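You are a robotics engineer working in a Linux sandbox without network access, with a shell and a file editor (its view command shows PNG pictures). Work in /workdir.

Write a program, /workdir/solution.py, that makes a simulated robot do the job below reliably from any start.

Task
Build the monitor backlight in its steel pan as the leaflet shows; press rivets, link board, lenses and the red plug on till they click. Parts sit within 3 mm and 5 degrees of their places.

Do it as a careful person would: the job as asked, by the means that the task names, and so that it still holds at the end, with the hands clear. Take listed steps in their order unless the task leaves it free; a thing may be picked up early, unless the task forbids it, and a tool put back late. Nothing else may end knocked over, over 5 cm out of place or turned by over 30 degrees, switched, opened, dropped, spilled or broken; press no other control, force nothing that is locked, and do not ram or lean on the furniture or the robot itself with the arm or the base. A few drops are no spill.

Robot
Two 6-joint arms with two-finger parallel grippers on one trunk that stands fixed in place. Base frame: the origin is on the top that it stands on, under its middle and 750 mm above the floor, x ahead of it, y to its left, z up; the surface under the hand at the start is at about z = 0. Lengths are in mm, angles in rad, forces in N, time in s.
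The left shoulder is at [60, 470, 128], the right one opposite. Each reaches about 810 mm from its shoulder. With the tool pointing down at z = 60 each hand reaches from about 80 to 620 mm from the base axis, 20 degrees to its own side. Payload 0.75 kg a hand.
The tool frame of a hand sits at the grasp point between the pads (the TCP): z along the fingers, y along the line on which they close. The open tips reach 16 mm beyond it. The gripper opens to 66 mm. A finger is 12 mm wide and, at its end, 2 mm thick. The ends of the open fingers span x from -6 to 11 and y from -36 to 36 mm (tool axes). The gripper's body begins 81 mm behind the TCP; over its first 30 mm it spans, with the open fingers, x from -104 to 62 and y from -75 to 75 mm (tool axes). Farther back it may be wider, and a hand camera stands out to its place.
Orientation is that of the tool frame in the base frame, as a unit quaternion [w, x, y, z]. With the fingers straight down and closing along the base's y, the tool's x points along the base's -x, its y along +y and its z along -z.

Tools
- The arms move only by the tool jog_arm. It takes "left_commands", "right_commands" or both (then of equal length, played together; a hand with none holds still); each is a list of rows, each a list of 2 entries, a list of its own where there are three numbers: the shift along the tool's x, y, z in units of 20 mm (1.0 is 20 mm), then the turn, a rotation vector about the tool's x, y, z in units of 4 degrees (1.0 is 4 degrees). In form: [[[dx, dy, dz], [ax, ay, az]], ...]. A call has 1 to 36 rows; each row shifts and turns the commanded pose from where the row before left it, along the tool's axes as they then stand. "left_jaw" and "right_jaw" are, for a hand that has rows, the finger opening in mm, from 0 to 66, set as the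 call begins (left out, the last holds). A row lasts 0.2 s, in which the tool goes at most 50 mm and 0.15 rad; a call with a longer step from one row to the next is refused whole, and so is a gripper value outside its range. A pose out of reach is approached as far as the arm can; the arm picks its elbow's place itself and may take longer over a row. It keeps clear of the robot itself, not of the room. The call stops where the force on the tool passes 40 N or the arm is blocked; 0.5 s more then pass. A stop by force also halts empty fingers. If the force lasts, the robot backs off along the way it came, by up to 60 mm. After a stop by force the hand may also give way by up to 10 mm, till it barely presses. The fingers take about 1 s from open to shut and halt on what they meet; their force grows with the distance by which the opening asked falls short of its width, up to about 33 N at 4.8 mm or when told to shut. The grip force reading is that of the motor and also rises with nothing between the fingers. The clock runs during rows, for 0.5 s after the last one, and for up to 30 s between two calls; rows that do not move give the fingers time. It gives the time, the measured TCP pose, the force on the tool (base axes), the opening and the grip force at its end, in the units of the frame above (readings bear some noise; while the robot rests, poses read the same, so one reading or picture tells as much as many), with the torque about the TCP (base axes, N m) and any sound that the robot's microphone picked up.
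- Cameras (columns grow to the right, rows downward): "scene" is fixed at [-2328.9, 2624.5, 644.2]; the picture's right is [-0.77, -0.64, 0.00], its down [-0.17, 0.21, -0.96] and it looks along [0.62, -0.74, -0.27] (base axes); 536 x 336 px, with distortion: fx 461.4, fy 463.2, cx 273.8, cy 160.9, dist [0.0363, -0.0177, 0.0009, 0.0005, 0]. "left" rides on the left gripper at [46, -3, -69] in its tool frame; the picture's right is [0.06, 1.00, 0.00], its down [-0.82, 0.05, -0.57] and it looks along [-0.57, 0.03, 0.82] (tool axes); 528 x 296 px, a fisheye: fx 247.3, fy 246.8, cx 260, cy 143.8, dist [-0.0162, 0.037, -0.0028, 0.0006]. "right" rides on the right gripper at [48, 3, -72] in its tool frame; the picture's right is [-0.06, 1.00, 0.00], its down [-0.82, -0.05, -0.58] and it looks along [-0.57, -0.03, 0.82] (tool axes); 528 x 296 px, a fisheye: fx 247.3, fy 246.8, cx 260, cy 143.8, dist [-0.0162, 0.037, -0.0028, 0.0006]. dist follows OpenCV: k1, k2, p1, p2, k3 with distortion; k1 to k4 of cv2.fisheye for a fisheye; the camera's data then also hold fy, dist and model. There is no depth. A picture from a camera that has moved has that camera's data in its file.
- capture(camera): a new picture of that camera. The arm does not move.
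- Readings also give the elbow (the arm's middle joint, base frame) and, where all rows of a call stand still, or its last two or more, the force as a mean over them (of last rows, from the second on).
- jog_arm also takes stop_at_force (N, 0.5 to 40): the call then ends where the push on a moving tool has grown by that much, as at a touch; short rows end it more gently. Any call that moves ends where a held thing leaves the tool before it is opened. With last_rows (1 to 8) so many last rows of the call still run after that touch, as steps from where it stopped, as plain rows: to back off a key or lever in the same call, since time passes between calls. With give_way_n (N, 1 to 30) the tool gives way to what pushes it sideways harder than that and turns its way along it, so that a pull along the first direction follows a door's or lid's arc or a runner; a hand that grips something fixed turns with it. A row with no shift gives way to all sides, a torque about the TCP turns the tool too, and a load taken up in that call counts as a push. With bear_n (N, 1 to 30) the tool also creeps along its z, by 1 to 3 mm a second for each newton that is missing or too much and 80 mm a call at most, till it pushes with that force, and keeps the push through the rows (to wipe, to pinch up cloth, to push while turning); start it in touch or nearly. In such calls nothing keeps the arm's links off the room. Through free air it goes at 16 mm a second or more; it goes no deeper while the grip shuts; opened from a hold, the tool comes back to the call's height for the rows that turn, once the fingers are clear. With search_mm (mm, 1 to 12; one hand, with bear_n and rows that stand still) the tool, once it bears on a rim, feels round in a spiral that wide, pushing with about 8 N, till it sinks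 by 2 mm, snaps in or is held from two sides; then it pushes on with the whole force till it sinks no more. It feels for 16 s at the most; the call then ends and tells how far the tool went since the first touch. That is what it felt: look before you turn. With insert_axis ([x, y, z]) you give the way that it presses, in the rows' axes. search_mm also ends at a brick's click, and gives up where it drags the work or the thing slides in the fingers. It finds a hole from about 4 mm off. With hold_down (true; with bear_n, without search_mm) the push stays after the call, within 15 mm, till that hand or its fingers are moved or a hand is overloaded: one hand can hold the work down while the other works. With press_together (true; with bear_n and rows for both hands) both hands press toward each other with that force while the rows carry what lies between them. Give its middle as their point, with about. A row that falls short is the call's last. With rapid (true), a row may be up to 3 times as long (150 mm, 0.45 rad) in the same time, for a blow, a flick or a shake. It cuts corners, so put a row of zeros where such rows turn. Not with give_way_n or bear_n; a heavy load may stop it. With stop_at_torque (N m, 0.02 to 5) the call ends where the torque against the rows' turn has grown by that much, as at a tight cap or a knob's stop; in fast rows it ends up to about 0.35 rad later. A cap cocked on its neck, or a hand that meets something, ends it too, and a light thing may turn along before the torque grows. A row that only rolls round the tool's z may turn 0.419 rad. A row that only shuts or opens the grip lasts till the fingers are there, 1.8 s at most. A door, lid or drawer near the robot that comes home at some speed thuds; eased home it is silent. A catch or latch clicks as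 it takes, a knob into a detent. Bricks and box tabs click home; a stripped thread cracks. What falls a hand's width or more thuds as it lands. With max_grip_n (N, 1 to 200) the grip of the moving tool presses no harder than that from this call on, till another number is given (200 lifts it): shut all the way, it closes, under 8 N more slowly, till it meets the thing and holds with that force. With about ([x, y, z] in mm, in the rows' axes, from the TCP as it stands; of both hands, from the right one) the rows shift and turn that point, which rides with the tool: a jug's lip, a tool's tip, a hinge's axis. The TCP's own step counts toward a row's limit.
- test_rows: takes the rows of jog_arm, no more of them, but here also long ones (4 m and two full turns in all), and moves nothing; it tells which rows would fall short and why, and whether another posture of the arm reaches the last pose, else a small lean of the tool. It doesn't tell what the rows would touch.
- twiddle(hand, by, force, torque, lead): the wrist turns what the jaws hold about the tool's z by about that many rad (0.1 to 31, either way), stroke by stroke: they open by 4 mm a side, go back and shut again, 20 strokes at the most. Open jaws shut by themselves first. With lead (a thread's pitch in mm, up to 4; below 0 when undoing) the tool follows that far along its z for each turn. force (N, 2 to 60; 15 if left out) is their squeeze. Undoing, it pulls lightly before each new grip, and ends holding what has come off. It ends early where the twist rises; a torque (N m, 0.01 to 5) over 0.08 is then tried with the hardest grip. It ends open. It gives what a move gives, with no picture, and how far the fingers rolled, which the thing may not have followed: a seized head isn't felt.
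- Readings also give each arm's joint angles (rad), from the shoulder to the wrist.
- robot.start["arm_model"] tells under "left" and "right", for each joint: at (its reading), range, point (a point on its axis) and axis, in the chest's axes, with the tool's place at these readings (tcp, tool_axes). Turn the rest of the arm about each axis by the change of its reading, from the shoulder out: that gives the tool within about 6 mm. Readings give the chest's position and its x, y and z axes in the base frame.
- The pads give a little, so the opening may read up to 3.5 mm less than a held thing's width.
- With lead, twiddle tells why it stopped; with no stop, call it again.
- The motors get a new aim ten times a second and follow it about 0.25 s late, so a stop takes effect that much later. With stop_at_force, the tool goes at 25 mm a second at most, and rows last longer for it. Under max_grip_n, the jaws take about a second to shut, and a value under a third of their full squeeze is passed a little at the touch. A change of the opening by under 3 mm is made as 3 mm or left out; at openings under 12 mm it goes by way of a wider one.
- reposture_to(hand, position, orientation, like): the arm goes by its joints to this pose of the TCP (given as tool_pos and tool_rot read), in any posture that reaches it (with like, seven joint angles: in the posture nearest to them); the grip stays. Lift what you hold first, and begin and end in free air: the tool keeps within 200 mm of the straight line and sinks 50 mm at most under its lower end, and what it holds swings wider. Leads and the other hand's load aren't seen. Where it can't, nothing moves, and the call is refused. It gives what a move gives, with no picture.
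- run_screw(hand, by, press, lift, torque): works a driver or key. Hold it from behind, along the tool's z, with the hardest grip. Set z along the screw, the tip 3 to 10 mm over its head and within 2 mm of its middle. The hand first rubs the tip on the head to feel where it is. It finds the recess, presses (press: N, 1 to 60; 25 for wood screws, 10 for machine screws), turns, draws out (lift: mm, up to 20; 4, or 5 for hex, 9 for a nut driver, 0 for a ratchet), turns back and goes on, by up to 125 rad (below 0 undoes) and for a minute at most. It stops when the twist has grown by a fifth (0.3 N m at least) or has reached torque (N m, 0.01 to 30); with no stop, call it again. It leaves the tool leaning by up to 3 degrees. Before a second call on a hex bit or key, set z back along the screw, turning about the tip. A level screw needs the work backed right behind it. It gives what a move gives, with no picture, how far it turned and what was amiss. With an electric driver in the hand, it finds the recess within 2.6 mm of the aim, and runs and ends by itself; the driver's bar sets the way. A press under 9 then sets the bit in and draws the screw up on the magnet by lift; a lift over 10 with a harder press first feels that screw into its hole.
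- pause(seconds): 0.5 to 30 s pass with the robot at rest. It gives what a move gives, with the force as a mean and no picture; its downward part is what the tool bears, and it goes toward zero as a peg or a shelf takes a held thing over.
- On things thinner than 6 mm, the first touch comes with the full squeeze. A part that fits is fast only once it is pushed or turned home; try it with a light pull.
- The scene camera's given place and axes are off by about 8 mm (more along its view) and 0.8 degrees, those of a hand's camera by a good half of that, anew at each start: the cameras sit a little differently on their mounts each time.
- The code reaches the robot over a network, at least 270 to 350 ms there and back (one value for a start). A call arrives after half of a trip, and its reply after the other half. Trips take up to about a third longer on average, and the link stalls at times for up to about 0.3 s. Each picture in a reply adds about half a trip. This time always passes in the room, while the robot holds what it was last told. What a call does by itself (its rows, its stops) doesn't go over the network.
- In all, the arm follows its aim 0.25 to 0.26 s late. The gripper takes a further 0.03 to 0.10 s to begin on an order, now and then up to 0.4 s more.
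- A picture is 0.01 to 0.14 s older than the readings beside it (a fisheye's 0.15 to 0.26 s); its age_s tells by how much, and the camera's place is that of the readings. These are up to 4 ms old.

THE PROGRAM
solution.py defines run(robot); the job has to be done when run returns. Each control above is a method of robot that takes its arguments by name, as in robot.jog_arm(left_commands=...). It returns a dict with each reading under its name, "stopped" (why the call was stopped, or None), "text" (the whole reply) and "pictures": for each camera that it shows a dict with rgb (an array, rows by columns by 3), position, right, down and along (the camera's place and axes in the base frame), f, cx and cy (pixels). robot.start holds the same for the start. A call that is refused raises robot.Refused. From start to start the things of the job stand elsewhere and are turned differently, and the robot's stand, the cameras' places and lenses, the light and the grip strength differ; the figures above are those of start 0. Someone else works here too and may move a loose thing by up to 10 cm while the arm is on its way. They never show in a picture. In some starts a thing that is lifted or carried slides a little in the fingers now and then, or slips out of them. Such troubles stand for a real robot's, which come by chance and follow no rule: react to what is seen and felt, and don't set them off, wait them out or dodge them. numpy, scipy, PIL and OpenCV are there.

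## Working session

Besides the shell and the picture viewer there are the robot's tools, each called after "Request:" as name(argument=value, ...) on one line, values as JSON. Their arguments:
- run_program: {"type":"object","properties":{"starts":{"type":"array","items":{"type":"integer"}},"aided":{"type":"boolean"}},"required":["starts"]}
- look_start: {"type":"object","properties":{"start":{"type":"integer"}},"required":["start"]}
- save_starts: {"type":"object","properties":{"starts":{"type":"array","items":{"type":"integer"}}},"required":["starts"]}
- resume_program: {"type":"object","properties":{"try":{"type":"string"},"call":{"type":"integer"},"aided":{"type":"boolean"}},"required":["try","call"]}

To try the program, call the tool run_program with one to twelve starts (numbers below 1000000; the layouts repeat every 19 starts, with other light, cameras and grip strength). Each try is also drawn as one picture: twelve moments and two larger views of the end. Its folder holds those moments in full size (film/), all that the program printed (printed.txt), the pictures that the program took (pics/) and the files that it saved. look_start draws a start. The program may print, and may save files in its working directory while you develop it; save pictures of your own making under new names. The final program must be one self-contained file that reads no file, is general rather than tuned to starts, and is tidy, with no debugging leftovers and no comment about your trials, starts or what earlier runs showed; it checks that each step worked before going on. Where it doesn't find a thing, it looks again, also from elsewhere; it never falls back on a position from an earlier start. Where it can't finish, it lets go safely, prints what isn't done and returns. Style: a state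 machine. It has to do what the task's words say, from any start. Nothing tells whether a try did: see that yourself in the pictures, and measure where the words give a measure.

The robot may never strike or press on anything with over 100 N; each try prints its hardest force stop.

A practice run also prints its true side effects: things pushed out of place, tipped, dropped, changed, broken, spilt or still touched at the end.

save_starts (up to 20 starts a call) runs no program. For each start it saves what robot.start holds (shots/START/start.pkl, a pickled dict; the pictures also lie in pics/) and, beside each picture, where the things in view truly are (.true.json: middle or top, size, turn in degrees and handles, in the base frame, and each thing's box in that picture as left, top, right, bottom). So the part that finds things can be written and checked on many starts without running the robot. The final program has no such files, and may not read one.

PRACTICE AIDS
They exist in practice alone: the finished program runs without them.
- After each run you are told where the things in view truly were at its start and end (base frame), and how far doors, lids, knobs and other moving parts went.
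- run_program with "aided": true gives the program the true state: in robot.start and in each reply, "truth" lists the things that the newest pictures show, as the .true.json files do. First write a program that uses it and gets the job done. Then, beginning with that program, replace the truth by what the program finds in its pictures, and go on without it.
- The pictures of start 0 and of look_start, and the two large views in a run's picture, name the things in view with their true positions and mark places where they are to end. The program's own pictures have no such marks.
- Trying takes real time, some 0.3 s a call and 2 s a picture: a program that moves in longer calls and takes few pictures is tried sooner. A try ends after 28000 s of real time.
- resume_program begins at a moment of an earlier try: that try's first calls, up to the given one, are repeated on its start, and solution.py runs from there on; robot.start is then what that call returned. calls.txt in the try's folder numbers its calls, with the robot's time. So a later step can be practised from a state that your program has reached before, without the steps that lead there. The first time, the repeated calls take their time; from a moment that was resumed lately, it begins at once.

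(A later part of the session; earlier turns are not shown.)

```bash
cd /workdir && cat src/g_parts.py src/h_plan.py
```

```text
from f_cell import *
# ---------------------------------------------------------------- the parts and how they can be held

STEEPEST, FLATTEST = 57 * DEG, -68 * DEG        # how far the hand can lean before it meets the table


def finger_points(depths=(0, 2, 4.5, 7.5, 11, 15, 20, 26, 33, 40)):
    """Points on both shut fingers, and the way in which each moves as they open."""
    one = np.array([(x, y, -d) for d in depths for y in (0.1 * d, 1.6 + 0.445 * d)
                    for x in np.linspace(-4.95 - 0.356 * d, 4.95 + 0.196 * d, 4)])
    points = np.r_[one, one * [1, -1, 1]]
    return points, np.repeat([0.5 * EY, -0.5 * EY], len(one), 0)


def body_points():
    """Points on the rest of the hand and the wrist, from between the fingers' ends."""
    rows = [(26, -60, 55), (-35, -66, 55), (20, -88, 78), (-40, -88, 78), (50, -83, 11), (61, -95, 11),
            (-107, -112, 35), (-118, -130, 35), (-80, -155, 35), (20, -115, 78), (-40, -115, 78)]
    rows += [(x, z, 50) for x in (-45, 45) for z in (-170, -240)]
    return np.array([(x, y, z) for x, z, half in rows for y in np.linspace(-half, half, 2 + half // 13)], float)


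(FINGER_POINTS, FINGER_WAYS), BODY_POINTS = finger_points(), body_points()
BODY = [Solid(BODY_POINTS, "finger", False)]


class Kind:
    """A kind of part.

    turns: the turns about its z that leave it looking the same (0 for any);
    rests: the turns about its x at which it lies still on a table;
    capture: by how much it may miss its seat and still slide in.
    Heights above its seat: at entry it is just clear of it; below caught it has found the way in;
    at engaged it stays till it is pushed; below firm it can be let go and pressed from above.
    forces: those with which it is pushed home, one after the other.
    """

    def __init__(self, name, solids, count, turns, rests, capture=0.0, heights=(0, 0, 0, 0), forces=()):
        self.name, self.solids, self.count, self.turns, self.capture = name, solids, count, turns, capture
        (self.entry, self.caught, self.engaged, self.firm), self.forces = heights, forces
        self.points = np.vstack([np.linspace(a, b, 2 + int(norm(b - a) / 3))
                                 for s in solids for a, b in s.points[s.edges[s.sharp, :2]]] + [s.points for s in solids])
        self.points = self.points[np.unique(self.points.round(1), axis=0, return_index=True)[1]]
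        self.middle = (self.points.min(0) + self.points.max(0)) / 2
        self.core, self.reach = solids[0].centre, np.linalg.norm(self.points - self.middle, axis=1).max()
        self.rests = [self.lying(about(0, angle * DEG)) for angle in rests]
        self.grasps, self.widths, self.costs = np.zeros((0, 4, 4)), np.zeros(0), np.zeros(0)

    def lying(self, rotation):
        """Its pose with this rotation, its middle over the origin and its lowest point at height 0."""
        middle = rotation @ self.middle
        return pose((-middle[0], -middle[1], -(self.points @ rotation[2]).min()), rotation)

    def allow(self, frame, width, face, leans, cost=0.0, deepest=4.0, avoid=(), floors=None):
        """Adds grasps that close along the frame's y, on two faces of this size that lie width apart.

        Each goes as deep as the table and the part itself let it.
        """
        patch = apply(frame, [(x * face[0], 0, z * face[1]) for x in np.linspace(-0.5, 0.5, 13)
                              for z in np.linspace(-0.5, 0.5, 15)])
        fingers_open = FINGER_POINTS + FINGER_WAYS * (width + 2.5)
        for lean in leans:
            rotation = frame[:3, :3] @ pointing(0, lean * DEG)
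            under = [rest for rest in (self.rests if floors is None else floors) if rest[2, :3] @ rotation[:, 2] < -0.6]
            options = []
            for side in np.arange(-4, 4.1, 1.0):
                for depth in np.arange(deepest, -5, -0.5):
                    tip = pose(patch.mean(0) + rotation @ (side, 0, depth), rotation)
                    points = apply(tip, fingers_open)
                    if (all(apply(rest, points)[:, 2].min() > 1.2 for rest in under)
                            and all(solid.distance(points).min() > 0.9 for solid in self.solids + list(avoid))):
                        x, _, z = apply(inv(tip), patch).T
                        covered = np.mean((z < -0.7) & (x < 4.2 - 0.196 * z) & (x > -4.2 + 0.356 * z))
                        options.append((0.15 / (covered + 0.01) + 0.03 * abs(side), len(options), tip))
                        break
            if options and min(options)[0] < 1.6:
                self.grasps = np.r_[self.grasps, [min(options)[2]]]
                self.widths, self.costs = np.r_[self.widths, width], np.r_[self.costs, cost + min(options)[0]]

    def equals(self, place):
        """The poses that look the same as this one; of a round part that lies, those with a level y."""
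        if self.turns:
            return place @ turned(2, np.arange(self.turns) * 2 * np.pi / self.turns)
        level = np.arctan2(place[2, 1], place[2, 0])
        return place @ turned(2, level + np.arange(24) * np.pi / 12)


PAN = Kind("pan", pan_shape(), 1, 1, ())
BAR = Kind("light bar", bar_shape(), 2, 1, (0,), 0.8, (6.3, 3.1, 0.0, 2.0), (11,))
RIVET = Kind("rivet", rivet_shape(), 2, 0, (90, 180), 0.7, (7.0, 5.0, 3.7, 2.0), (11, 17, 23))
LINK = Kind("link board", link_shape(), 1, 2, (0, 63.4, 105), 1.0, (5.6, 3.4, 1.1, 2.4), (16, 23))
LENS = Kind("lens", lens_shape(), 6, 0, (0, 90, 180), 1.6, (3.1, 2.8, 1.2, 2.4), (16, 23))
PLUG = Kind("plug", plug_shape(), 1, 1, (90, -90, 180), 0.9, (6.8, 5.3, 3.8, 1.6), (16, 23, 30))
CORD_ROOT = Solid([ROOT + (x, 1.3 * np.cos(t), 1.3 * np.sin(t)) for x in (0, 7) for t in np.arange(8) * np.pi / 4], "red")


def list_grasps():
    every, upper, steep = range(-180, 180, 10), range(-90, 91, 10), range(-40, 41, 10)
    sideways, endways = about(2, np.pi / 2), about(0, np.pi / 2)
    for turn in (sideways, sideways.T):
        for y, cost in ((18.0, 0.0), (-37.0, 0.2)):
            BAR.allow(pose((0, y, 1.5), turn), 18.4, (8, 3), range(-20, 21, 10), cost, 2.8, floors=[])
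            BAR.allow(pose((0, y, 1.5), turn), 18.4, (8, 3), [0], 1.5, 0.9, floors=[])
    for kind, width, middle, height in ((RIVET, 11.6, 4.5, 8.4), (LENS, 16.8, 3.65, 6.7)):
        kind.allow(pose(middle * EZ), width, (0, height), every,
                   floors=[np.eye(4)] + [rest @ turned(2, a) for rest in kind.rests for a in (np.pi / 2, -np.pi / 2)])
        for turn in (sideways @ endways, sideways @ endways.T):
            for side in (-3.5, 0, 3.5):
                kind.allow(pose(kind.middle + side * turn[:, 0], turn), np.ptp(kind.points[:, 2]), (3, 3), [0],
                           1.0 + 0.2 * abs(side), 3.0, floors=[])
    LINK.allow(pose(5.85 * EZ), 10.8, (18, 7.7), steep)
    LINK.allow(pose(5.85 * EZ, sideways), 18.2, (10.6, 7.7), upper, 0.3,
               floors=[rest @ turned(2, a) for rest in LINK.rests for a in (0, np.pi)])
    for turn in (np.eye(3), about(2, np.pi)):
        floors = [np.eye(4)] + PLUG.rests
        PLUG.allow(pose(PLUG.core, turn), 11.0, (17.8, 12.7), steep, avoid=[CORD_ROOT], floors=floors[:1])
        PLUG.allow(pose(PLUG.core, turn @ sideways), 17.8, (11, 12.7), every, avoid=[CORD_ROOT], floors=floors)
    for turn in (endways, endways.T):
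        PLUG.allow(pose(PLUG.middle, turn), 19.5, (12, 4), range(-180, 180, 20), 1.0, avoid=[CORD_ROOT])


list_grasps()


class Part:
    def __init__(self, kind, place, seated=False):
        self.kind, self.place, self.seated = kind, place, seated
        self.home = False           # it has clicked
        self.shunned = []           # (hand, pose of the fingers) of the grasps that went wrong
        self.laid = []              # the poses in which it has been laid down

    @property
    def middle(self):
        return apply(self.place, self.kind.middle)

    @property
    def thing(self):
        return self.kind.solids, self.place

    @property
    def in_pan(self):
        return bool(np.all(np.abs(apply(self.place, self.kind.points)[:, :2]) < (68, 115), 1).any())


class Seat:
    """Where a part belongs, on the part in another seat."""

    def __init__(self, kind, on, position, part=None):
        self.kind, self.on, self.position, self.part = kind, on, position, part
        self.tried = False          # a part has been brought here

    @property
    def place(self):
        place = self.on.part.place @ pose(self.position)
        return place if place[0, 0] > 0 else place @ turned(2, np.pi)

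    @property
    def drawn(self):
        """Its pose if all that bears it sat exactly as drawn."""
        return self.on.drawn @ pose(self.position) if self.on else self.part.place

    @property
    def astray(self):
        """How far along x it is from where it is drawn."""
        return (self.place - self.drawn)[0, 3]

    def like(self, place):
        """The seat's pose, turned about its z to be as near to this pose as the part's shape allows."""
        between = self.place[:3, :3].T @ place[:3, :3]
        turn = np.arctan2(between[1, 0] - between[0, 1], between[0, 0] + between[1, 1])
        return self.place @ turned(2, turn - wrap(turn, 2 * np.pi / self.kind.turns) if self.kind.turns else turn)

    def holds(self, place):
        """Whether a part with this pose is in the seat, pressed home or not."""
        off = inv(self.like(place)) @ place
        corners = apply(off, self.kind.points) - self.kind.points
        return bool(np.linalg.norm(corners[:, :2], axis=1).max() < 2.6 and corners[:, 2].min() > -2.6
                    and corners[:, 2].max() < self.kind.firm + 0.7)


def swung(place, shift):
    """A bar's pose after it has swung on its pin till its rivet hole has shifted by so much."""
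    pin = pose((0, PIN_Y, 0))
    return place @ pin @ turned(2, shift / (PIN_Y - BOSS_Y)) @ inv(pin)


def list_seats(pan):
    """The seats in the leaflet's order; of the lenses, those that are hardest to reach come first."""
    jig = Seat(PAN, None, (0, 0, 0), pan)
    bars = [Seat(BAR, jig, (x, 0, BAR_LEVEL)) for x in (RIB_X, -RIB_X)]
    link = Seat(LINK, jig, (0, BLADE_Y, 25))
    return (bars + [Seat(RIVET, bar, (0, BOSS_Y, 3)) for bar in bars] + [link]
            + [Seat(LENS, bar, (0, y, 3)) for y in LED_YS for bar in bars] + [Seat(PLUG, link, (0, 0, 9.8))])
from g_parts import *
# ---------------------------------------------------------------- planning grasps and ways

TRAVEL = 58.0           # the fingertips' height between places
WALL = -575.0           # how far to the right the upper arm may swing
REGRASP = 4.0           # the cost of putting a part down on the way
SPOTS = [(-120, y) for y in range(-250, 131, 50)] + [(x, y) for x in (-60, 0, 60, 110) for y in (-165, -210, -280)]
PLUG_SPOTS = [(40, 148), (80, 148), (115, 145), (110, 110), (115, 70), (115, 40)]


class Ground:
    """The height of things as seen from above, in cells of a millimetre, also widened by some margins."""
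    CORNER, SIZE = np.array([-420, -660]), np.array([800, 1320])

    def __init__(self, things=(), under=None):
        self.heights = np.zeros(self.SIZE, np.float32) if under is None else under.heights.copy()
        self.widened = {}
        for solids, place in things:
            for solid in solids:
                self.add(solid, place)

    def add(self, solid, place):
        corners = apply(place, solid.points)[:, :2] - self.CORNER
        low, high = (np.clip(v, 0, self.SIZE).astype(int) for v in (corners.min(0), corners.max(0) + 2))
        xs, ys = (np.arange(low[k], high[k]) + self.CORNER[k] for k in (0, 1))
        top, bottom = np.full((len(xs), len(ys)), np.inf), -np.inf
        for plane in solid.planes:
            normal = place[:3, :3] @ plane[:3]
            level = normal @ place[:3, 3] - plane[3] - normal[0] * xs[:, None] - normal[1] * ys
            if normal[2] > -1e-4:
                top = np.minimum(top, level / max(normal[2], 1e-4))
            else:
                bottom = np.maximum(bottom, level / normal[2])
        patch = self.heights[low[0]:high[0], low[1]:high[1]]
        patch[:] = np.maximum(patch, np.where(top >= bottom, top, 0))

    def height(self, points, margin=0):
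        if margin not in self.widened:
            disc = cv2.getStructuringElement(cv2.MORPH_ELLIPSE, (2 * abs(margin) + 1,) * 2)
            self.widened[margin] = (cv2.dilate if margin > 0 else cv2.erode)(self.heights, disc)
        cells = np.clip((points[..., :2] - self.CORNER + 0.5).astype(int), 0, self.SIZE - 1)
        return self.widened[margin][cells[..., 0], cells[..., 1]]

    def gap(self, points, margin):
        """How high the lowest of the points is above what lies within the margin of it."""
        return (points[..., 2] - self.height(points, margin)).min(-1)


def surroundings(arms):
    """Room that is not the hands': the leaflet and cartons behind the kit, the wall, and the robot's stand."""
    leaflet = Solid([(x, y, z) for x, z in ((168, 0), (380, 0), (380, 292)) for y in (-216, 236)], "white")
    things = [([leaflet, box((255, 380), (-660, 660), (0, 90), "any"), box((-420, 380), (-660, -620), (0, 900), "any"),
                box((-130, 150), (345, 660), (0, 85), "any")], np.eye(4))]
    for arm in arms:
        x, y, _ = arm.shoulder
        things.append(([box((x - 105, x + 105), (y - 105, y + 105), (0, 50), "any"),
                        box((x - 70, x + 70), (y - 70, y + 70), (0, 175), "any"),
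                        box((-100, 90), (-470, 470), (0, 30), "any"), box((-60, 45), (-70, 70), (0, 900), "any")],
                       arm.base))
    return things


def raised(tips, height=TRAVEL):
    return shifted(tips, np.maximum(height - tips[..., 2, 3], 12)[..., None] * EZ)


def strain(arm, tips):
    """How awkward these poses are for the arm; infinite where it cannot take them."""
    q = arm.joints_for(tips)
    corner = apply(arm.base, arm.shoulder + 300 * np.sin(q[..., 1, None]) * about(2, arm.sign * q[..., 0])[..., 0])
    cost = (3 * np.maximum(0.95 - q[..., 2], 0) + 3 * np.maximum(0.6 - q[..., 4], 0)
            + 3 * np.maximum(q[..., 4] - 1.95, 0) + 0.12 * q[..., 3] ** 2 + 0.04 * q[..., 5] ** 2
            + 0.03 * np.maximum(WALL + 20 - corner[..., 1], 0))
    return np.where(np.all((q > JOINT_LOW) & (q < JOINT_HIGH), -1) & (corner[..., 1] > WALL), cost, np.inf)


def rate_hand(arm, ground, tips, rolled=False):
    """The cost of coming straight down to each of these poses, leaving aside what the fingers meet."""
    costs = np.full(tips.shape[:-2], np.inf)
    lean = np.arctan2(tips[..., 2, 0], -tips[..., 2, 2])
    able = (lean < STEEPEST) & (lean > FLATTEST) & (np.abs(tips[..., 2, 1]) < (0.6 if rolled else 0.3))
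    some = tips[able]
    above = raised(some)
    cost = np.maximum(strain(arm, some), strain(arm, above)) + 0.7 * lean[able] ** 2 + 20 * some[:, 2, 1] ** 2
    cost[np.abs(arm.joints_for(some) - arm.joints_for(above)).max(-1, initial=0) > 0.6] = np.inf
    near = np.isfinite(cost)
    gap = ground.gap(spread_out(some[near], BODY_POINTS), 8)
    cost[near] += np.where(gap > 3, 0.06 * np.maximum(18 - gap, 0), np.inf)
    costs[able] = cost
    return costs


def finger_gap(ground, tips, openings, margin):
    return ground.gap(spread_out(tips, FINGER_POINTS + FINGER_WAYS * openings[..., None, None]), margin)


def has_room(arm, ground, tip):
    """Whether the hand, with its fingers as they are, can take this pose."""
    return bool(np.isfinite(strain(arm, tip[None])[0]) and ground.gap(apply(tip, BODY_POINTS), 3) > 0
                and finger_gap(ground, tip, np.array(arm.opening + 1), 0) > -1)


def crowding(gaps, picking):
    """The cost of fingers that have these gaps under them; to pick a part up they may, at need, be stopped short."""
    return np.where(gaps > 0.3, 0, np.where(gaps > (-12 if picking else 0), REGRASP - 0.6 * gaps, np.inf))


class Options:
    """For each grasp of a part that lies in a given way: its cost to one arm, and the best pose of the fingers."""

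    def __init__(self, arm, kind, place, ground, fingers_too=True, own=None, cord=None):
        tips = kind.equals(place)[:, None] @ kind.grasps
        costs = rate_hand(arm, ground, tips, rolled=kind is PLUG)
        openings = np.broadcast_to(kind.widths + 7, costs.shape).copy()
        able = np.isfinite(costs)
        if fingers_too and able.any():
            some, shut, cost = tips[able], openings[able] - 7, costs[able]
            cost += crowding(finger_gap(ground, some, shut, 1), own)
            tried = []
            for spare, price in ((13, 0.0), (9, 0.15), (6, 0.4)):
                tried.append(price + crowding(finger_gap(own or ground, some, shut + spare, 1), own)
                             + 0.6 * (finger_gap(ground, some, shut + spare, 3) < 0.3)
                             + sum(0.1 * np.clip(-finger_gap(cord, some, shut + gap, 2), 0, 12)
                                   for gap in (2, spare) if cord))
            costs[able], openings[able] = cost + np.min(tried, 0), shut + np.array([13, 9, 6])[np.argmin(tried, 0)]
        best = costs.argmin(0), np.arange(len(kind.grasps))
        self.costs, self.tips, self.openings, self.place = costs[best], tips[best], openings[best], place


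class Move:
    """One carry: which arm takes the part how, and where it leaves it."""

    def __init__(self, arm, part, grasp, start, end, final, cost):
        self.arm, self.part, self.final, self.cost = arm, part, final, cost
        self.grasp, self.width = part.kind.grasps[grasp], part.kind.widths[grasp]
        self.pick, self.opening, self.release = start.tips[grasp], start.openings[grasp], end.openings[grasp]
        self.target = end.tips[grasp] @ inv(self.grasp)


def spare_places(kind, ground):
    """Ways to lay a part down on free spots of the board; the plug's cord is to point away from the pan."""
    places = []
    for spot in PLUG_SPOTS if kind is PLUG else SPOTS:
        for rest in kind.rests:
            upright = not kind.turns and abs(rest[2, 2]) > 0.9
            for turn in [0] if upright else np.arange(12) * np.pi / 6:
                place = pose((*spot, BOARD_TOP), about(2, turn)) @ rest
                if (ground.height(apply(place, kind.points), 13).max() < BOARD_TOP + 0.5
                        and (kind is not PLUG or place[0, 0] > -0.1)):
                    places.append(place)
    return places


def plan_move(arms, part, seat, ground, cord=None, direct=True, stops=True):
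    """The first carry on the cheapest way to the seat, with stops on the board where one grasp will not do."""
    kind, own = part.kind, Ground([part.thing], ground)
    starts = [Options(arm, kind, part.place, ground, own=own, cord=cord) for arm in arms]
    ends = [Options(arm, kind, seat, ground) for arm in arms]
    first = np.array([start.costs for start in starts]) + kind.costs
    for side, tip in part.shunned:
        for row, arm, start in zip(first, arms, starts):
            row += (arm.side == side) * 2.0 * (np.abs(start.tips[:, :3, :3] - tip[:3, :3]).max((1, 2)) < 0.4)
    last = np.array([end.costs for end in ends])
    total = first + last + (0 if direct else np.inf)
    a, g = np.unravel_index(total.argmin(), total.shape)
    move = Move(arms[a], part, g, starts[a], ends[a], True, total[a, g])
    places = spare_places(kind, ground) if stops and move.cost > REGRASP + 1 else []
    if places:
        halts = [[Options(arm, kind, place, ground, False) for arm in arms] for place in places]
        costs = np.array([[option.costs for option in halt] for halt in halts])
        onward = (costs + kind.costs + last).min((1, 2))
        for _ in range(2):
            arriving = (costs + onward[:, None, None] + REGRASP).min(0)
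            onward = np.minimum(onward, (costs + kind.costs + arriving).min((1, 2)))
        far = np.array([0.002 * norm(place[:3, 3] - part.middle)
                        + 0.5 * (kind is PLUG) * norm(rotvec(inv(part.place) @ place))
                        + sum(1.2 * (norm(rotvec(inv(old) @ place)) < 0.7) + 0.4 * (norm((old - place)[:3, 3]) < 20)
                              for old in part.laid) for place in places])
        total = first + costs + (onward + far)[:, None, None] + REGRASP
        s, a, g = np.unravel_index(total.argmin(), total.shape)
        if total[s, a, g] < move.cost:
            move = Move(arms[a], part, g, starts[a], halts[s][a], False, total[s, a, g])
    return move if np.isfinite(move.cost) else None


class Search:
    """Where a seat is likeliest to be, given the taps that missed it.

    A held part may have pitched between the pads, so its foot is least sure across the line on which they close.
    """
    STEP = 0.2

    def __init__(self, kind, tip, width):
        xs = np.arange(-5, 5.01, self.STEP)
        self.offsets, self.capture, self.odds = np.stack(np.meshgrid(xs, xs), -1), kind.capture, 0
        pitched = 0.085 * (kind.core[2] - kind.points[:, 2].min()) * unit(np.cross(tip[:3, 1], EZ))[:2]
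        for share, scale in ((1, width), (0.06, 2 * width)):
            weight = np.linalg.inv(0.5 ** 2 * np.eye(2) + np.outer(pitched, pitched)) / scale ** 2
            self.odds += share * np.exp(-0.5 * np.sum(self.offsets @ weight * self.offsets, -1))

    def best(self):
        hits = cv2.GaussianBlur(self.odds, (0, 0), np.hypot(0.5 * self.capture, 0.4) / self.STEP)
        return self.offsets[np.unravel_index(hits.argmax(), hits.shape)]

    def missed(self, offsets):
        for offset in offsets:
            self.odds *= 1 - 0.7 / (1 + (np.linalg.norm(self.offsets - offset, axis=-1) / self.capture) ** 6)
```

```bash
cd /workdir && cat src/i_find.py
```

```text
from h_plan import *
# ---------------------------------------------------------------- finding parts in pictures

TO_HUE = np.array([[0.33, 0.42, 0.25], [-1.0, 1.0, 0.0], [-0.5, -0.5, 1.0]])     # brightness, green, blue
LOOKS = {   # paint, how far its brightness and its hue may stray, and the length and width that it covers
    BAR: ("white", 0.2, 0.05, 196, 14), RIVET: ("black", 0.25, 0.06, 9, 9), LINK: ("green", 0.45, 0.2, 86, 10),
    LENS: ("lens", 0.25, 0.04, 13, 13), PLUG: ("red", 0.45, 0.25, 11, 11),
}
HOLDERS = {RIVET: [pose((*spot, HOLDER_TOP)) for spot in RIVET_HOLDERS],
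           PLUG: [pose((*PLUG_HOLDER, HOLDER_TOP), about(2, np.pi / 2))]}
NEARBY = 24.0           # how far from its last known place a close look finds a part


def hues(rgb):
    return np.log(np.maximum(rgb, 0) + 12) @ TO_HUE.T


def stencil(length, width, turn, step):
    """Weights that average over an oblong, or over a disc if it is as wide as long."""
    x = np.arange(-int(length / 2 / step) - 1, int(length / 2 / step) + 2) * step
    along, across = x[:, None] * np.cos(turn) + x * np.sin(turn), x * np.cos(turn) - x[:, None] * np.sin(turn)
    inside = (length / 2 - np.hypot(along, across) if length == width
              else np.minimum(length / 2 - np.abs(along), width / 2 - np.abs(across)))
    weights = np.clip(inside / step + 0.5, 0, 1)
    return weights / weights.sum()


class Traces:
    """How much each spot of the table looks like each kind of part, rather than like what is known to be there."""
    STEP = 2.0

    def __init__(self, pictures, things, floor):
        self.pictures, self.things, self.ground = pictures, things, Ground(things)
        xs, ys = np.arange(-250, 251, self.STEP), np.arange(-530, 361, self.STEP)
        self.points = np.stack(np.broadcast_arrays(xs[:, None], ys, 0.0), -1)
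        self.open = (floor.height(self.points) < 25) & (self.ground.height(self.points, 4) < 24.5)
        self.points[..., 2] = np.minimum(self.ground.height(self.points), 10.5) + 5
        self.weight = np.zeros(self.open.shape, np.float32)
        self.votes = {kind: np.zeros_like(self.weight) for kind in LOOKS}
        for picture in pictures:
            self.add(picture, things)

    def add(self, picture, things):
        to, pixels = self.points - picture.frame[:3, 3], picture.project(self.points)
        distance = np.linalg.norm(to, axis=-1)
        steepness = -to[..., 2] / distance
        seen = picture.inside(pixels, 4) & (steepness > 0.55) & (distance < 380) & self.open
        paint, normal = np.zeros(seen.shape, np.uint8), np.zeros(to.shape) + EZ
        _, _, paint[seen], normal[seen] = cast(picture.frame[:3, 3], unit(to[seen]), things + picture.riders())
        up = normal[..., 2]
        seen &= cv2.dilate(np.uint8(paint == PAINT_NAMES.index("finger")), np.ones((5, 5))) == 0
        seen &= (paint != PAINT_NAMES.index("steel")) | (up > 0.5)          # the pan's walls are mirrors
        if not seen.any():
            return
        colour = hues(picture.sample(pixels, picture.rgb))
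        known = hues(PAINT_RGB[paint] * (0.6 + 0.4 * np.clip(up, 0, 1))[..., None])
        light = np.median((colour - known)[seen], 0)
        for number in np.unique(paint[seen]):
            mine = seen & (paint == number)
            if mine.sum() > 1500:
                known[mine] += np.median((colour - known)[mine], 0) - light
        uneven = np.where(seen[..., None], colour - known - light, np.indices(seen.shape).sum(0)[..., None] % 2 * 2 - 1)
        colour -= light + (cv2.medianBlur(np.uint8(np.clip(uneven * 150 + 128.5, 0, 255)), 25) - 128.0) / 150
        low, high = (f(known, np.ones((3, 3))) for f in (cv2.erode, cv2.dilate))
        strange = np.sum(((colour - np.clip(colour, low, high)) / (0.15, 0.03, 0.04)) ** 2, -1)
        weight = seen * steepness ** 2 * (200 / np.maximum(distance, 150)) ** 2
        self.weight += weight
        for kind, (name, shade, tinge, _, _) in LOOKS.items():
            unlike = np.sum(((colour - hues(np.array(PAINTS[name][:3]))) / (shade, tinge, 1.5 * tinge)) ** 2, -1)
            self.votes[kind] += weight * np.clip((np.minimum(strange, 14) - unlike) / 6, 0, 1)

    def peaks(self, kind, most, around):
        """The likeliest places of this kind of part, as (score, middle, heading of its length)."""
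        length, width = LOOKS[kind][3:]
        turns = np.arange(36) * np.pi / 36 if length > width else [0.0]
        share = self.votes[kind] / (self.weight + 0.1)
        scores = np.array([cv2.filter2D(share, -1, stencil(length, width, turn, self.STEP)) for turn in turns])
        if kind is RIVET:                       # unlike a shadow, it has nothing as dark around it
            wide, narrow = (cv2.filter2D(share, -1, stencil(size, size, 0, self.STEP)) for size in (34, 20))
            scores -= 3.06 * wide - 1.06 * narrow
        best, found = scores.max(0), []
        if around is not None:
            best = best * (np.linalg.norm((self.points - around)[..., :2], axis=-1) < NEARBY)
        for _ in range(most):
            cell = np.unravel_index(best.argmax(), best.shape)
            turn, to = turns[scores[(slice(None), *cell)].argmax()], self.points - self.points[cell]
            top = (best > 0.93 * best[cell]) & (np.linalg.norm(to, axis=-1) < 6)
            found.append((best[cell], self.points[top].mean(0) if top.any() else self.points[cell], turn))
            along, across, _ = np.moveaxis(np.abs(to @ about(2, turn)), -1, 0)
            best = np.where((along < length + 2) & (across < width + 2 + 0.1 * length), 0, best)
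        return found

    def sightings(self, kind, most, sockets, last=None):
        """Poses that such a part may have, as (merit, pose).

        It may lie loose or stand in one of the sockets. With its last known pose, only what is near that counts.
        """
        around = None if last is None else apply(last, kind.middle)
        leads = [(middle, heading, []) for score, middle, heading in self.peaks(kind, most, around) if score > 0.25]
        expected = [place for place in sockets if last is None or norm(apply(place, kind.middle) - around) < NEARBY]
        for place in expected + ([] if last is None else [last]):
            middle = apply(place, kind.core)
            near = [known for spot, _, known in leads if norm((spot - middle)[:2]) < 7]
            if near:
                near[0].append(place)
            else:
                leads.append((middle, np.arctan2(*place[1::-1, int(kind is BAR)]), [place]))
        found = []
        for middle, heading, known in leads:
            views = best_views(self.pictures, middle, 3)
            for end in middle + np.outer((-90, 90), about(2, heading)[:, 0]) if kind is BAR else ():
                views += [view for view in best_views(self.pictures, end, 1) if view not in views]
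            if views:
                merit, place = Locator(kind, views, self.things, self.ground, expected).best(middle, heading, known)
                found.append((merit, place))
                note("seen", kind.name, apply(place, kind.middle), merit, place[:3, 2])
        return found


class Locator:
    """Finds how a part lies, on the ground or in one of the sockets."""

    def __init__(self, kind, views, things, ground, sockets):
        self.kind, self.views, self.things, self.ground, self.sockets = kind, views, things, ground, sockets
        self.patches = []

    def best(self, middle, heading, known):
        """The merit and pose of the best fit near a point; known poses are tried as well."""
        kind, tried = self.kind, []
        for fine, count, steps in ((False, 5, (2.0, 1.0)), (True, 8, (1.4,)), (True, 8, (0.8,))):
            self.patches = [Patch(view, middle, kind.reach + 7, self.things, fine) for view in self.views]
            guesses = known + [place for _, place in tried] + guesses_for(kind, middle, heading, self.ground)
            tried = distinct(kind, [self.rated(guess) for guess in guesses], count)
            if not fine and tried[0][0] < 0.2 and kind is not BAR:      # a bar is hardly lighter than the pan
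                return tried[0]
            tried = distinct(kind, [self.climb(gain, place, steps) for gain, place in tried], 5)
            middle = apply(tried[0][1], kind.core)
        over = pose(kind.core, about(0, np.pi)) @ pose(-kind.core)
        tried += [self.rated(self.rested(place @ over)) for _, place in tried[:2] if kind is not BAR]
        return max((self.judged(self.climb(gain, place, (0.5,))[1]) for gain, place in tried), key=merit_of)

    def socketed(self, place):
        return place[2, 2] > 0.75 and any(norm(place[:3, 3] - s[:3, 3]) < 2 + self.kind.engaged for s in self.sockets)

    def rested(self, place):
        return place if self.socketed(place) else grounded(self.kind, place, self.ground)

    def rated(self, place):
        return np.mean([patch.gain(self.kind.solids, place) for patch in self.patches]), place

    def climb(self, gain, place, steps):
        """Shifts and turns the part step by step for as long as that explains the pictures better."""
        kind = self.kind
        for step in steps:
            for axis in (0, 1, 2, 3, 4, 5)[:5 + bool(kind.turns)]:
                for way in (step, -step) if axis != 2 or self.socketed(place) else ():
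                    before = gain
                    for _ in range(3):
                        turn = pose(kind.core, about(axis % 3, 1.3 * way / kind.reach)) @ pose(-kind.core)
                        tried = self.rated(self.rested(place @ turn if axis > 2 else shifted(place, way * np.eye(3)[axis])))
                        if tried[0] <= gain:
                            break
                        gain, place = tried
                    if gain > before:
                        break
        return gain, place

    def judged(self, place):
        """The merit of a pose after fitting its edges, and that pose."""
        kind = self.kind
        if kind.reach > 20:
            place, _ = refine(kind, place, self.views, self.things, (3, 3, 1, 0.1, 0.1, 0.25), ((2, 5), (1, 3)), 120)
        place, fit = refine(kind, place, self.views, self.things)
        points, amiss = apply(place, kind.points), 0.0
        if not self.socketed(place):
            hovers, sunk = self.ground.gap(points, 2), -self.ground.gap(points, -2)
            topples = apply(grounded(kind, place, self.ground) - dropped(kind, place, self.ground), kind.middle)[2]
            amiss = 0.2 * np.clip(max(hovers, sunk) - 1, 0, 3) + 0.06 * np.clip(topples - 0.3, 0, 2) * (kind is not PLUG)
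        return 0.6 * fit.support + self.rated(place)[0] - amiss, place


def alike(kind, place, other):
    """Whether a part looks much the same in two poses."""
    between = place[:3, :3].T @ other[:3, :3]
    heading = between[0, 0] if kind is BAR else abs(between[0, 0]) if kind.turns else 1
    return min(heading, between[2, 2]) > 0.97 and norm((place - other)[:3, 3]) < 2.5


def distinct(kind, rated, count):
    """The best of these rated poses, leaving out those that are much like a better one."""
    kept = []
    for merit, place in sorted(rated, key=merit_of, reverse=True):
        if len(kept) < count and not any(alike(kind, place, other) for _, other in kept):
            kept.append((merit, place))
    return kept


def grounded(kind, place, ground):
    return shifted(place, -ground.gap(apply(place, kind.points), 0) * EZ)


def dropped(kind, place, ground):
    """The pose lowered onto the ground, and tipped as far as that lets it sink."""
    middle = apply(place, kind.middle)
    tips = np.array([0, 1, 2, 3.5, 5, 7, 10, 14, 18, 23, 28, 32, 36, 40, 44]) * DEG
    ways = about(2, np.arange(8) * np.pi / 4)[:, None]
    turns = (ways @ about(0, tips) @ np.swapaxes(ways, -1, -2)).reshape(-1, 3, 3)
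    places = pose(middle, turns) @ pose(-middle) @ place
    gaps = ground.gap(spread_out(places, kind.points), 0)
    best = np.argmax(gaps - 1.5 * np.tile(tips, 8))
    return shifted(places[best], -gaps[best] * EZ)


def guesses_for(kind, middle, heading, ground):
    """The ways in which a part may lie with its bulk about here. A long part needs the heading of its length."""
    if kind.reach < 20:
        turns = [about(2, heading) @ about(0, tilt * DEG) @ about(2, roll)
                 for tilt, count in ((0, 1), (30, 6), (60, 10), (90, 12), (120, 10), (150, 6), (180, 1))
                 for heading in np.arange(count) * 2 * np.pi / count
                 for roll in np.arange(6 if kind.turns else 1) * np.pi / 6]
        return [grounded(kind, pose(middle, turn) @ pose(-kind.core), ground) for turn in turns]
    along = np.array([np.cos(heading), np.sin(heading), 0])
    return [dropped(kind, pose(middle + slide * along, about(2, heading + turn - (kind is BAR) * np.pi / 2)) @ rest, ground)
            for rest in kind.rests for turn in (0, np.pi) for slide in ((-8, 0, 8) if kind is BAR else (0,))]


def refine(kind, place, pictures, others, sigma=(1.5, 1.5, 0.7, 0.05, 0.05, 0.1), stages=((1, 3), (1, 2)), most=300):
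    """The pose near this one that fits the pictures best, and that fit."""
    fit = Fit(pictures, [(kind.solids, place)], others, pose(apply(place, kind.middle)), sigma, stages, 2.5, most)
    return fit.motion @ place, fit


def confirm(kind, place, pictures, others, sigma):
    """The merit of a part that is expected about here, and its pose."""
    pictures = shown(kind, pictures)
    place, fit = refine(kind, place, pictures, others, sigma)
    gains = [Patch(p, apply(place, kind.core), kind.reach + 7, others, True).gain(kind.solids, place) for p in pictures]
    note("confirm", fit.support, fit.count, np.mean(gains), fit.twist[:3])
    return 0.6 * fit.support + np.mean(gains), place


def shown(kind, pictures):
    """The pictures as they show this kind of part best."""
    return pictures if kind is PLUG else [picture.without_cord() for picture in pictures]


def best_views(pictures, point, count):
    """The pictures that show a point best."""
    rated = []
    for picture in pictures:
        around, eye = point + 9 * np.r_[np.eye(3)[:2], -np.eye(3)[:2]], picture.frame[:3, 3]
        if picture.inside(picture.project(around), 6).all() and not cast(eye, unit(around - eye), picture.riders())[0].any():
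            rated.append(((eye - point)[2] ** 0.5 / norm(eye - point) ** 1.5, len(rated), picture))
    return [picture for _, _, picture in sorted(rated, reverse=True)[:count]]


def cord_near(part, pictures):
    """The ground that the cord makes around another part: all that is red in every picture."""
    xs, ys = (np.arange(-40, 41) + round(part.middle[k]) for k in (0, 1))
    cord = Ground()
    for z in np.arange(2.0, 36, 2):
        points = np.stack(np.broadcast_arrays(xs[:, None], ys, z), -1)
        pixels = [picture.project(points) for picture in pictures]
        red = np.all([is_red(p.sample(at, p.rgb)) & p.inside(at) for p, at in zip(pictures, pixels)], 0)
        cells = np.clip(points[red, :2].astype(int) - cord.CORNER, 0, cord.SIZE - 1)
        cord.heights[cells[:, 0], cells[:, 1]] = z
    return cord


def cord_signs(picture, plug):
    """For each pixel how much it speaks for or against the cord; nothing where the fingers or the plug are."""
    pixels = picture.grid(3)
    flat = pixels.reshape(-1, 2)
    hidden = cast(picture.frame[:3, 3], picture.rays(flat), picture.riders() + [(PLUG.solids[:1], plug)])[0] > 0
    clear = np.uint8(picture.inside(flat) & ~hidden).reshape(pixels.shape[:2])
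    clear = cv2.erode(cv2.resize(clear, picture.size.tolist(), interpolation=cv2.INTER_NEAREST), np.ones((3, 3)))
    red = np.log((picture.rgb[..., 0] + 12) / (picture.rgb[..., 1] + 12))
    red = cv2.dilate(red, cv2.getStructuringElement(cv2.MORPH_CROSS, (3, 3)))
    return np.float32(clear * np.clip((red - 0.45) / 0.4, -1, 1))


def trace_cord(plug, pictures, ground, beam=500):
    """Follows the cord step by step from either end of the plug to the pan, keeping the likeliest ways.

    Gives the plug's pose with its x toward the cord, and the cord's points.
    """
    signs = [cord_signs(picture, plug) for picture in pictures]
    bends = np.array([(0, angle * np.cos(t), angle * np.sin(t)) for angle, count in ((0, 1), (10, 6), (21, 8), (34, 10))
                      for t in np.arange(count) * 2 * np.pi / count]) * DEG
    turns, ends = np.array([rot(bend) for bend in bends]), plug @ turned(2, np.array([0, np.pi]))
    paths, frames, scores, sides = spread_out(ends, ROOT[None]), ends[:, :3, :3], np.zeros(2), np.arange(2)
    for left in range(CORD_STEPS)[::-1]:
        frames = frames[:, None] @ turns
        points = paths[:, None, -1] + CORD_STEP * frames[..., 0]
        seen = np.array([picture.sample(picture.project(points), sign) for picture, sign in zip(pictures, signs)])
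        scores = (scores[:, None] + np.minimum(np.maximum(seen, 0).sum(0), 1.3) + np.minimum(seen, 0).sum(0)
                  - 2.5 * np.sum(bends ** 2, 1) - np.clip(ground.height(points, -2) + 1 - points[..., 2], 0, 5))
        short = np.linalg.norm(points - OUTLET - min(left, 3) * CORD_STEP * EX, axis=-1) - max(left - 3, 0) * CORD_STEP
        best = np.argsort(0.3 * np.maximum(short - 4, 0) - scores, None)[:4 * beam]
        parents, points, frames = best // len(turns), points.reshape(-1, 3)[best], frames.reshape(-1, 3, 3)[best]
        kept = np.sort(np.unique(np.c_[points / 1.5, 3 * frames[..., 0]].round(), axis=0, return_index=True)[1])[:beam]
        parents, frames, scores = parents[kept], frames[kept], scores.ravel()[best[kept]]
        paths, sides = np.concatenate([paths[parents], points[kept, None]], 1), sides[parents]
        scores -= 3 * (np.linalg.norm(paths[:, :-5] - paths[:, -1:], axis=-1).min(1, initial=9) < 3)
    note("cord", sides[0], scores[0], norm(paths[0, -1] - OUTLET))
    return ends[sides[0]], paths[0]
```

```bash
cd /workdir && cat src/j_work.py; cat t95.py t96.py
```

```text
from i_find import *
# ---------------------------------------------------------------- the two arms at the kit

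# The first pictures: the left TCP's x, y, z, heading and lean in the base frame; the right one mirrors it.
FIRST_VIEWS = ((270, 200, 200, -10, 20), (330, 130, 170, -75, 15), (260, 30, 160, -110, 5),
               (250, 60, 130, 20, 10), (300, 170, 130, -40, -10))
OVERVIEWS = ((-50, -190), (-50, -320), (110, -320), (120, -170), (120, -20), (90, 130), (0, 215), (-90, 0))
WIDER_VIEWS = ((0, -40), (-150, -170), (-70, -420), (60, -420), (190, -330), (110, 260), (-100, 250), (-150, 100))
FOUND = 0.45            # the least merit of a part that is really there
GLIMPSED = 0.3          # the same for a part that is expected, and may be half hidden


class Cell:
    """Both arms, what is known of the parts, and the ways to look and move among them."""

    def __init__(self, robot):
        self.link = Link(robot)
        self.arms = [Arm("left", self.link), Arm("right", self.link)]
        self.pan = Part(PAN, np.eye(4), seated=True)
        self.parts, self.seats = [self.pan], list_seats(self.pan)
        self.floor = None
        self.refuted = []           # (kind, middle) where a closer look or the fingers found no such part

    def other(self, arm):
        return self.arms[arm is self.arms[0]]

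    def things(self, without=None):
        held = [arm.load for arm in self.arms]
        return [(KIT, np.eye(4))] + [part.thing for part in self.parts if part is not without and part not in held]

    def landmarks(self):
        return [(KIT, np.eye(4))] + [part.thing for part in self.parts if part.seated and part.kind in (PAN, BAR)]

    def ground(self, without=None):
        return Ground(self.things(without)[1:], self.floor)

    def missing(self, kind):
        return kind.count - sum(part.kind is kind for part in self.parts)

    def snap(self, arm):
        picture = Picture(self.link.call("capture", camera=arm.side)["pictures"][arm.side])
        picture.joints, picture.opening, picture.blur = arm.joints, arm.opening, arm.blur
        place_picture(arm, picture)
        return picture

    def look(self, arm):
        """A picture, with its colours balanced and its pose checked against the kit."""
        picture, other = self.snap(arm), self.other(arm)
        hand = [(solids, other.tip @ place) for solids, place in fingers(other.opening) + [(BODY, np.eye(4))]]
        if arm.load:
            arm.load.place = arm.tip @ arm.hold
        picture.hiding = hand + [each.load.thing for each in self.arms if each.load]
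        factors = picture.balance(self.things())
        if factors is None:
            picture.tint(arm.colours)
        else:
            arm.colours = factors
        fit = fit_camera(picture, self.landmarks(), (1.5, 1.5, 1.5, 0.008, 0.008, 0.008), ((2, 3), (1, 3), (1, 2)))
        if fit.support > 0.35 and fit.count > 80:
            arm.sightings.append((picture.joints, picture.frame @ FOCUS, 2 * fit.cover))
            arm.calibrate()
        place_picture(arm, picture)
        if fit.count > 80:
            fit_camera(picture, self.landmarks(), (0.3, 0.3, 0.3, 0.002, 0.002, 0.002), ((1, 2),))
        picture.hiding = hand
        return picture

    def calibrate(self, arm, lift):
        """Finds the kit and the arm's errors from pictures of the kit as it is delivered. Gives them if they agree."""
        side, pictures = -arm.sign, []
        kit = self.landmarks() + [(BAR.solids, pose((0, y, REST_TOP), about(2, np.pi / 2))) for y in REST_YS]
        for x, y, z, heading, lean in FIRST_VIEWS:
            tcp = pose((x, side * y, z + lift), pointing(side * heading * DEG, lean * DEG))
            arm.follow([arm.solve(tcp)], jaw=66, rest=1)
            pictures.append(self.snap(arm))
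        fit_mount(arm, pictures)
        if fit_arm(arm, pictures, kit) < 3:
            return []
        arm.blur = fit_blur(pictures, kit)
        return pictures

    def park(self, arm):
        spot = arm.base @ pose((270, -arm.sign * 340, 130), pointing(arm.sign * 0.55))
        if norm(arm.tip[:3, 3] - spot[:3, 3]) > 40:
            if self.floor is None:
                arm.follow([arm.joints_for(spot)])
            else:
                self.swing(arm, spot)
            arm.anchor()

    def travel(self, arm, tip, **options):
        self.park(self.other(arm))
        self.swing(arm, tip, **options)

    def swing(self, arm, tip, **options):
        """Rises, goes over whatever lies between, and comes down to the pose."""
        ground, start = self.ground(), arm.tip
        points = np.r_[BODY_POINTS, FINGER_POINTS[::3] + FINGER_WAYS[::3] * arm.opening]
        if arm.load:
            points = np.r_[points, apply(arm.hold, arm.load.kind.points[::4])]
        ends = [t if t[2, 3] > TRAVEL - 14 else raised(t) for t in (start, tip)]
        first, last = (arm.joints_for(t) for t in ends)
        count = 1 + int(max(np.abs(last - first).max() / 0.12, norm(tip[:3, 3] - start[:3, 3]) / 30))
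        tips = np.array([arm.tip_at(q) for q in np.linspace(first, last, count + 1)])
        level = np.linspace(ends[0][2, 3], ends[1][2, 3], count + 1)
        tips = shifted(tips, np.maximum(level - tips[:, 2, 3], 0)[:, None] * EZ)
        lifts = np.clip(14 - ground.gap(spread_out(tips, points), 8), 0, 90) * (count > 1)
        lifts = (lifts[:, None] - 12 * np.abs(np.subtract.outer(*[np.arange(count + 1)] * 2))).max(0)
        tips = list(shifted(tips, lifts[:, None] * EZ))
        arm.follow(arm.joints_for(np.array(line(start, tips[0]) + tips[1:] + line(tips[-1], tip))), **options)

    @staticmethod
    def facing(arm, point):
        return np.arctan2(*(point - apply(arm.base, arm.shoulder))[1::-1])

    def viewpoint(self, arm, point, ground, lean, heading, ahead):
        """A pose near the given lean and heading that has the point so far ahead of the fingers, and its cost."""
        turns, leans = (v.ravel() for v in np.meshgrid(np.arange(-150, 151, 15), np.arange(-35, 41, 5)))
        rotations = pointing(self.facing(arm, point) + turns * DEG, leans * DEG)
        tips = pose(point - rotations @ ahead, rotations)
        tips = shifted(tips, np.maximum(TRAVEL - 10 - tips[:, 2, 3], 0)[:, None] * EZ)
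        costs = 0.4 * rate_hand(arm, ground, tips) + ((leans - lean) / 33) ** 2 + ((turns - heading) / 81) ** 2
        costs[finger_gap(ground, tips, np.full(len(tips), 66.0), 8) < 6] = np.inf
        return tips[costs.argmin()], costs.min()

    def views(self, point, angles, ahead):
        """Pictures of a point, one for each (lean, heading), by the arm that is better placed."""
        ground, point = self.ground(), np.array(point, float)
        plans = [[self.viewpoint(arm, point, ground, *pair, ahead) for pair in angles] for arm in self.arms]
        costs = [np.mean([min(cost, 20) for _, cost in plan]) + 0.002 * norm(arm.tip[:3, 3] - point)
                 for arm, plan in zip(self.arms, plans)]
        arm, pictures = self.arms[np.argmin(costs)], []
        for tip, cost in plans[np.argmin(costs)]:
            if np.isfinite(cost):
                self.travel(arm, tip, jaw=66, rest=1)
                pictures.append(self.look(arm))
        return pictures

    def close_views(self, part, turn=0):
        if part.kind is BAR:
            return self.views(part.middle, ((-22, 35 + turn), (12, -20 + turn)), (-12, 0, 85))
        return self.views(part.middle, ((-30, 45 + turn), (20, turn), (-18, -40 + turn)), (-6, 0, 45))

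    def overviews(self, spots, turn=0):
        return [picture for spot in spots for picture in self.views((*spot, 10), [(20, turn)], (-30, 0, 100))]

    def sockets(self, kind):
        """Where such a part may stand upright: in a holder, or in a seat that is not known to be taken."""
        return HOLDERS.get(kind, []) + [seat.place for seat in self.seats
                                        if seat.kind is kind and seat.tried and seat.on.part and not seat.part]

    def credit(self, kind, sightings):
        """The sightings that are to be believed, the best first; those in places that proved empty count less."""
        rated = []
        for merit, place in sightings:
            doubts = sum(k is kind and norm(spot - apply(place, kind.middle)) < 9 for k, spot in self.refuted)
            rated.append((merit - 0.25 * min(doubts, 2), place))
        return [place for merit, place in sorted(rated, key=merit_of, reverse=True) if merit > FOUND]

    def take_stock(self, pictures):
        """Adds the parts that are missing, as far as the pictures show them; large ones come first."""
        for kinds in ((BAR, LINK, PLUG), (LENS, RIVET)):
            kinds = [kind for kind in kinds if self.missing(kind)]
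            traces = Traces(shown(kinds[-1], pictures), self.things(), self.floor) if kinds else None
            for kind in kinds:
                for place in self.credit(kind, traces.sightings(kind, self.missing(kind) + 2, self.sockets(kind))):
                    part = Part(kind, place)
                    if self.missing(kind) and all(norm(p.middle - part.middle) > 10 for p in self.parts if not p.seated):
                        self.parts.append(part)

    def find_again(self, part, pictures):
        """Corrects the part's place by close pictures. Gives whether they show it near where it was."""
        traces = Traces(shown(part.kind, pictures), self.things(part), self.floor)
        found = self.credit(part.kind, traces.sightings(part.kind, 2, self.sockets(part.kind), part.place))
        if found:
            part.place = found[0]
        return bool(found)

    def doubt(self, part):
        self.refuted.append((part.kind, part.middle))

    def see_load(self, arm, picture):
        """Finds where the held part sits between the fingers, also if it has slid. Gives whether it is seen."""
        kind, pivot, things = arm.load.kind, arm.tip @ pose((0, 0, -1.5)), self.things()
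        turn, expected, tried = 0.02 if kind is BAR else 0.05, arm.tip @ arm.hold, []
        picture = shown(kind, [picture])[0]
        patch = Patch(picture, apply(expected, kind.core), kind.reach + 9, things, True)
        for x, z, pitch in ((0, 0, 0), (2.5, 1.3, 0), (-2.5, -1.3, 0), (0, 3, 0), (0, 0, 4), (0, 0, -4)):
            start = pivot @ exp6(np.array([x, 0, z, 0, pitch * turn, 0.0])) @ inv(pivot) @ expected
            fit = Fit([picture], [(kind.solids, start)], things, pivot, (0.6, 0.4, 0.45, 0.01, turn, 0.02),
                      ((2, 4), (1, 3), (1, 2)), 2.0)
            gain = patch.gain(kind.solids, fit.motion @ start)
            tried.append((0.6 * fit.support + gain - 0.22 * bool(tried), fit.support, fit.motion @ start))
            note("load", (x, z, pitch), fit.support, gain, fit.twist[:3], fit.twist[3:] / DEG)
        _, support, place = max(tried, key=merit_of)
        note("held", int(np.argmax([t[0] for t in tried])), support, log6(inv(pivot) @ place @ inv(expected) @ pivot) * np.repeat([1, 1 / DEG], 3))
        if support > 0.3:
            arm.load.place, arm.hold = place, inv(arm.tip) @ place
        return support > 0.3

    def see_seat(self, picture, seat):
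        """Finds where the pan has got to in its jig, then the seat's bearer if that has play. Gives whether it shows."""
        built, bearer, pivot = [part for part in self.parts if part.seated], seat.on.part, pose(seat.place[:3, 3])
        rigid = [part for part in built if part is not bearer or seat.kind is not RIVET]
        others = self.things()[:1] + [part.thing for part in self.parts if part not in rigid]
        fit = Fit([picture], [part.thing for part in rigid], others, pivot, (0.6, 0.6, 0.1, 0.0005, 0.0005, 0.004),
                  ((1, 3), (1, 2)))
        for part in built:
            part.place = fit.motion @ part.place
        note("pan", fit.support, fit.count, fit.twist[:2], self.pan.place[:2, 3])
        if seat.kind not in (RIVET, PLUG):
            return fit.support > 0.3
        start = swung(seat.on.place, seat.astray) if seat.kind is RIVET else seat.on.like(bearer.place)
        others = self.things()[:1] + [part.thing for part in self.parts if part is not bearer]
        fit = Fit([picture], [(bearer.kind.solids, start)], others, pivot, (0.8, 0.3, 0.05, 0.0005, 0.0005, 0.006),
                  ((1, 4), (1, 2)), 2.0)
        if fit.support > 0.58:
            bearer.place = fit.motion @ start
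        note("bearer", fit.support, fit.count, fit.twist[:3], "off", seat.place[:3, 3] - seat.drawn[:3, 3])
        return fit.support > 0.58 or seat.kind is PLUG
import sys,pickle
from dev import *
def plot(place,path,name,more=()):
    S=1.3; im=np.full((310,330,3),255,np.uint8); px=lambda p:(int((195-p[1])*S),int((180-p[0])*S))
    for a,b in (((-68,-115),(68,115)),((113,-13),(131,13)),((-44,84),(44,100)),((54,59),(66,81))): cv2.rectangle(im,px(a),px(b),(180,180,180))
    for place,path in [(place,path)]+list(more):
      for s in PLUG.solids:
        P=apply(place,s.points)
        for a,b in s.edges[s.sharp,:2]: cv2.line(im,px(P[a]),px(P[b]),(0,0,0))
      for p in path: cv2.circle(im,px(p),2,tuple(int(c) for c in cv2.applyColorMap(np.uint8([[np.clip((p[2]-7)*5,0,255)]]),cv2.COLORMAP_JET)[0,0]),-1)
    cv2.putText(im,name,(5,300),0,.5,(0,0,0)); return im
if __name__=='__main__':
  ims=[]
  for f in sorted(glob.glob('/tmp/plug/*.pkl'),key=lambda f:(int(f.split('_')[1])%19,f)):
    job,pics,ok=load(f); name=f[10:-4]
    if not ok or '_114_6' in f: continue
    print(name,end=' '); place,path=trace_cord(job.part.place,pics,job.cell.ground(job.part))
    ims.append(plot(place,path,f"{int(name.split('_')[1])%19}: {name}"))
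  grid([cv2.resize(i,None,fx=.62,fy=.62,interpolation=cv2.INTER_AREA) for i in ims],9)
import sys
from tr import *
def snags(cord,tips,shut,wide,axial=False):
    P=np.array([np.interp(np.arange(3,120,2.),np.arange(len(cord))*4,c) for c in cord.T]).T
    loc=np.einsum('gji,gnj->gni',tips[:,:3,:3],P-tips[:,None,:3,3])
    x,y,z=np.moveaxis(loc,-1,0)
    cross=(x[:,1:]*x[:,:-1]<0)&(np.abs(y[:,1:])<wide[:,None]/2+1-0.2*z[:,1:])&(z[:,1:]<-1)
    deep=np.full(len(tips),-9.)
    for h in ([0] if axial else range(0,50,3)):
        x,y,z=np.moveaxis(loc-h*tips[:,None,2,:3],-1,0)
        inside=np.minimum.reduce([-z,4.95-0.196*z-x,x+4.95-0.356*z,np.abs(y)-(shut if h==0 else wide)[:,None]/2,wide[:,None]/2+1.6-0.445*z-np.abs(y)])
        deep=np.maximum(deep,inside.max(1))
    return cross.sum(1)%2,deep+1.5
if __name__=='__main__':
  for name in sys.argv[1:]:
    job,pics,ok=load(f'/tmp/plug/{name}.pkl'); c=job.cell; part=job.part; g=c.ground(part)
    (sc,k,e,path),ends=trace(part.place,pics,apply(c.pan.place,OUTLET),g,40,39,600); part.place=ends[e]
    own=Ground([part.thing],g); print('==',name,int(name.split('_')[1])%19)
    for arm in c.arms:
        o=Options(arm,PLUG,part.place,g,own=own); en=Options(arm,PLUG,job.seats[-1].drawn,g)
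        link,deep=snags(path,o.tips,PLUG.widths,o.openings); _,ax=snags(path,o.tips,PLUG.widths,o.openings,True)
        for i in np.flatnonzero(o.costs+PLUG.costs<7):
            t=o.tips[i]; print(f'{arm.side[0]}{i} w{PLUG.widths[i]:.0f} lean{np.arctan2(t[2,0],-t[2,2])/DEG:.0f} c{o.costs[i]+PLUG.costs[i]:.1f} e{en.costs[i]:.1f} L{link[i]} d{deep[i]:.1f}/{ax[i]:.1f}',end=' | ')
        print()
```

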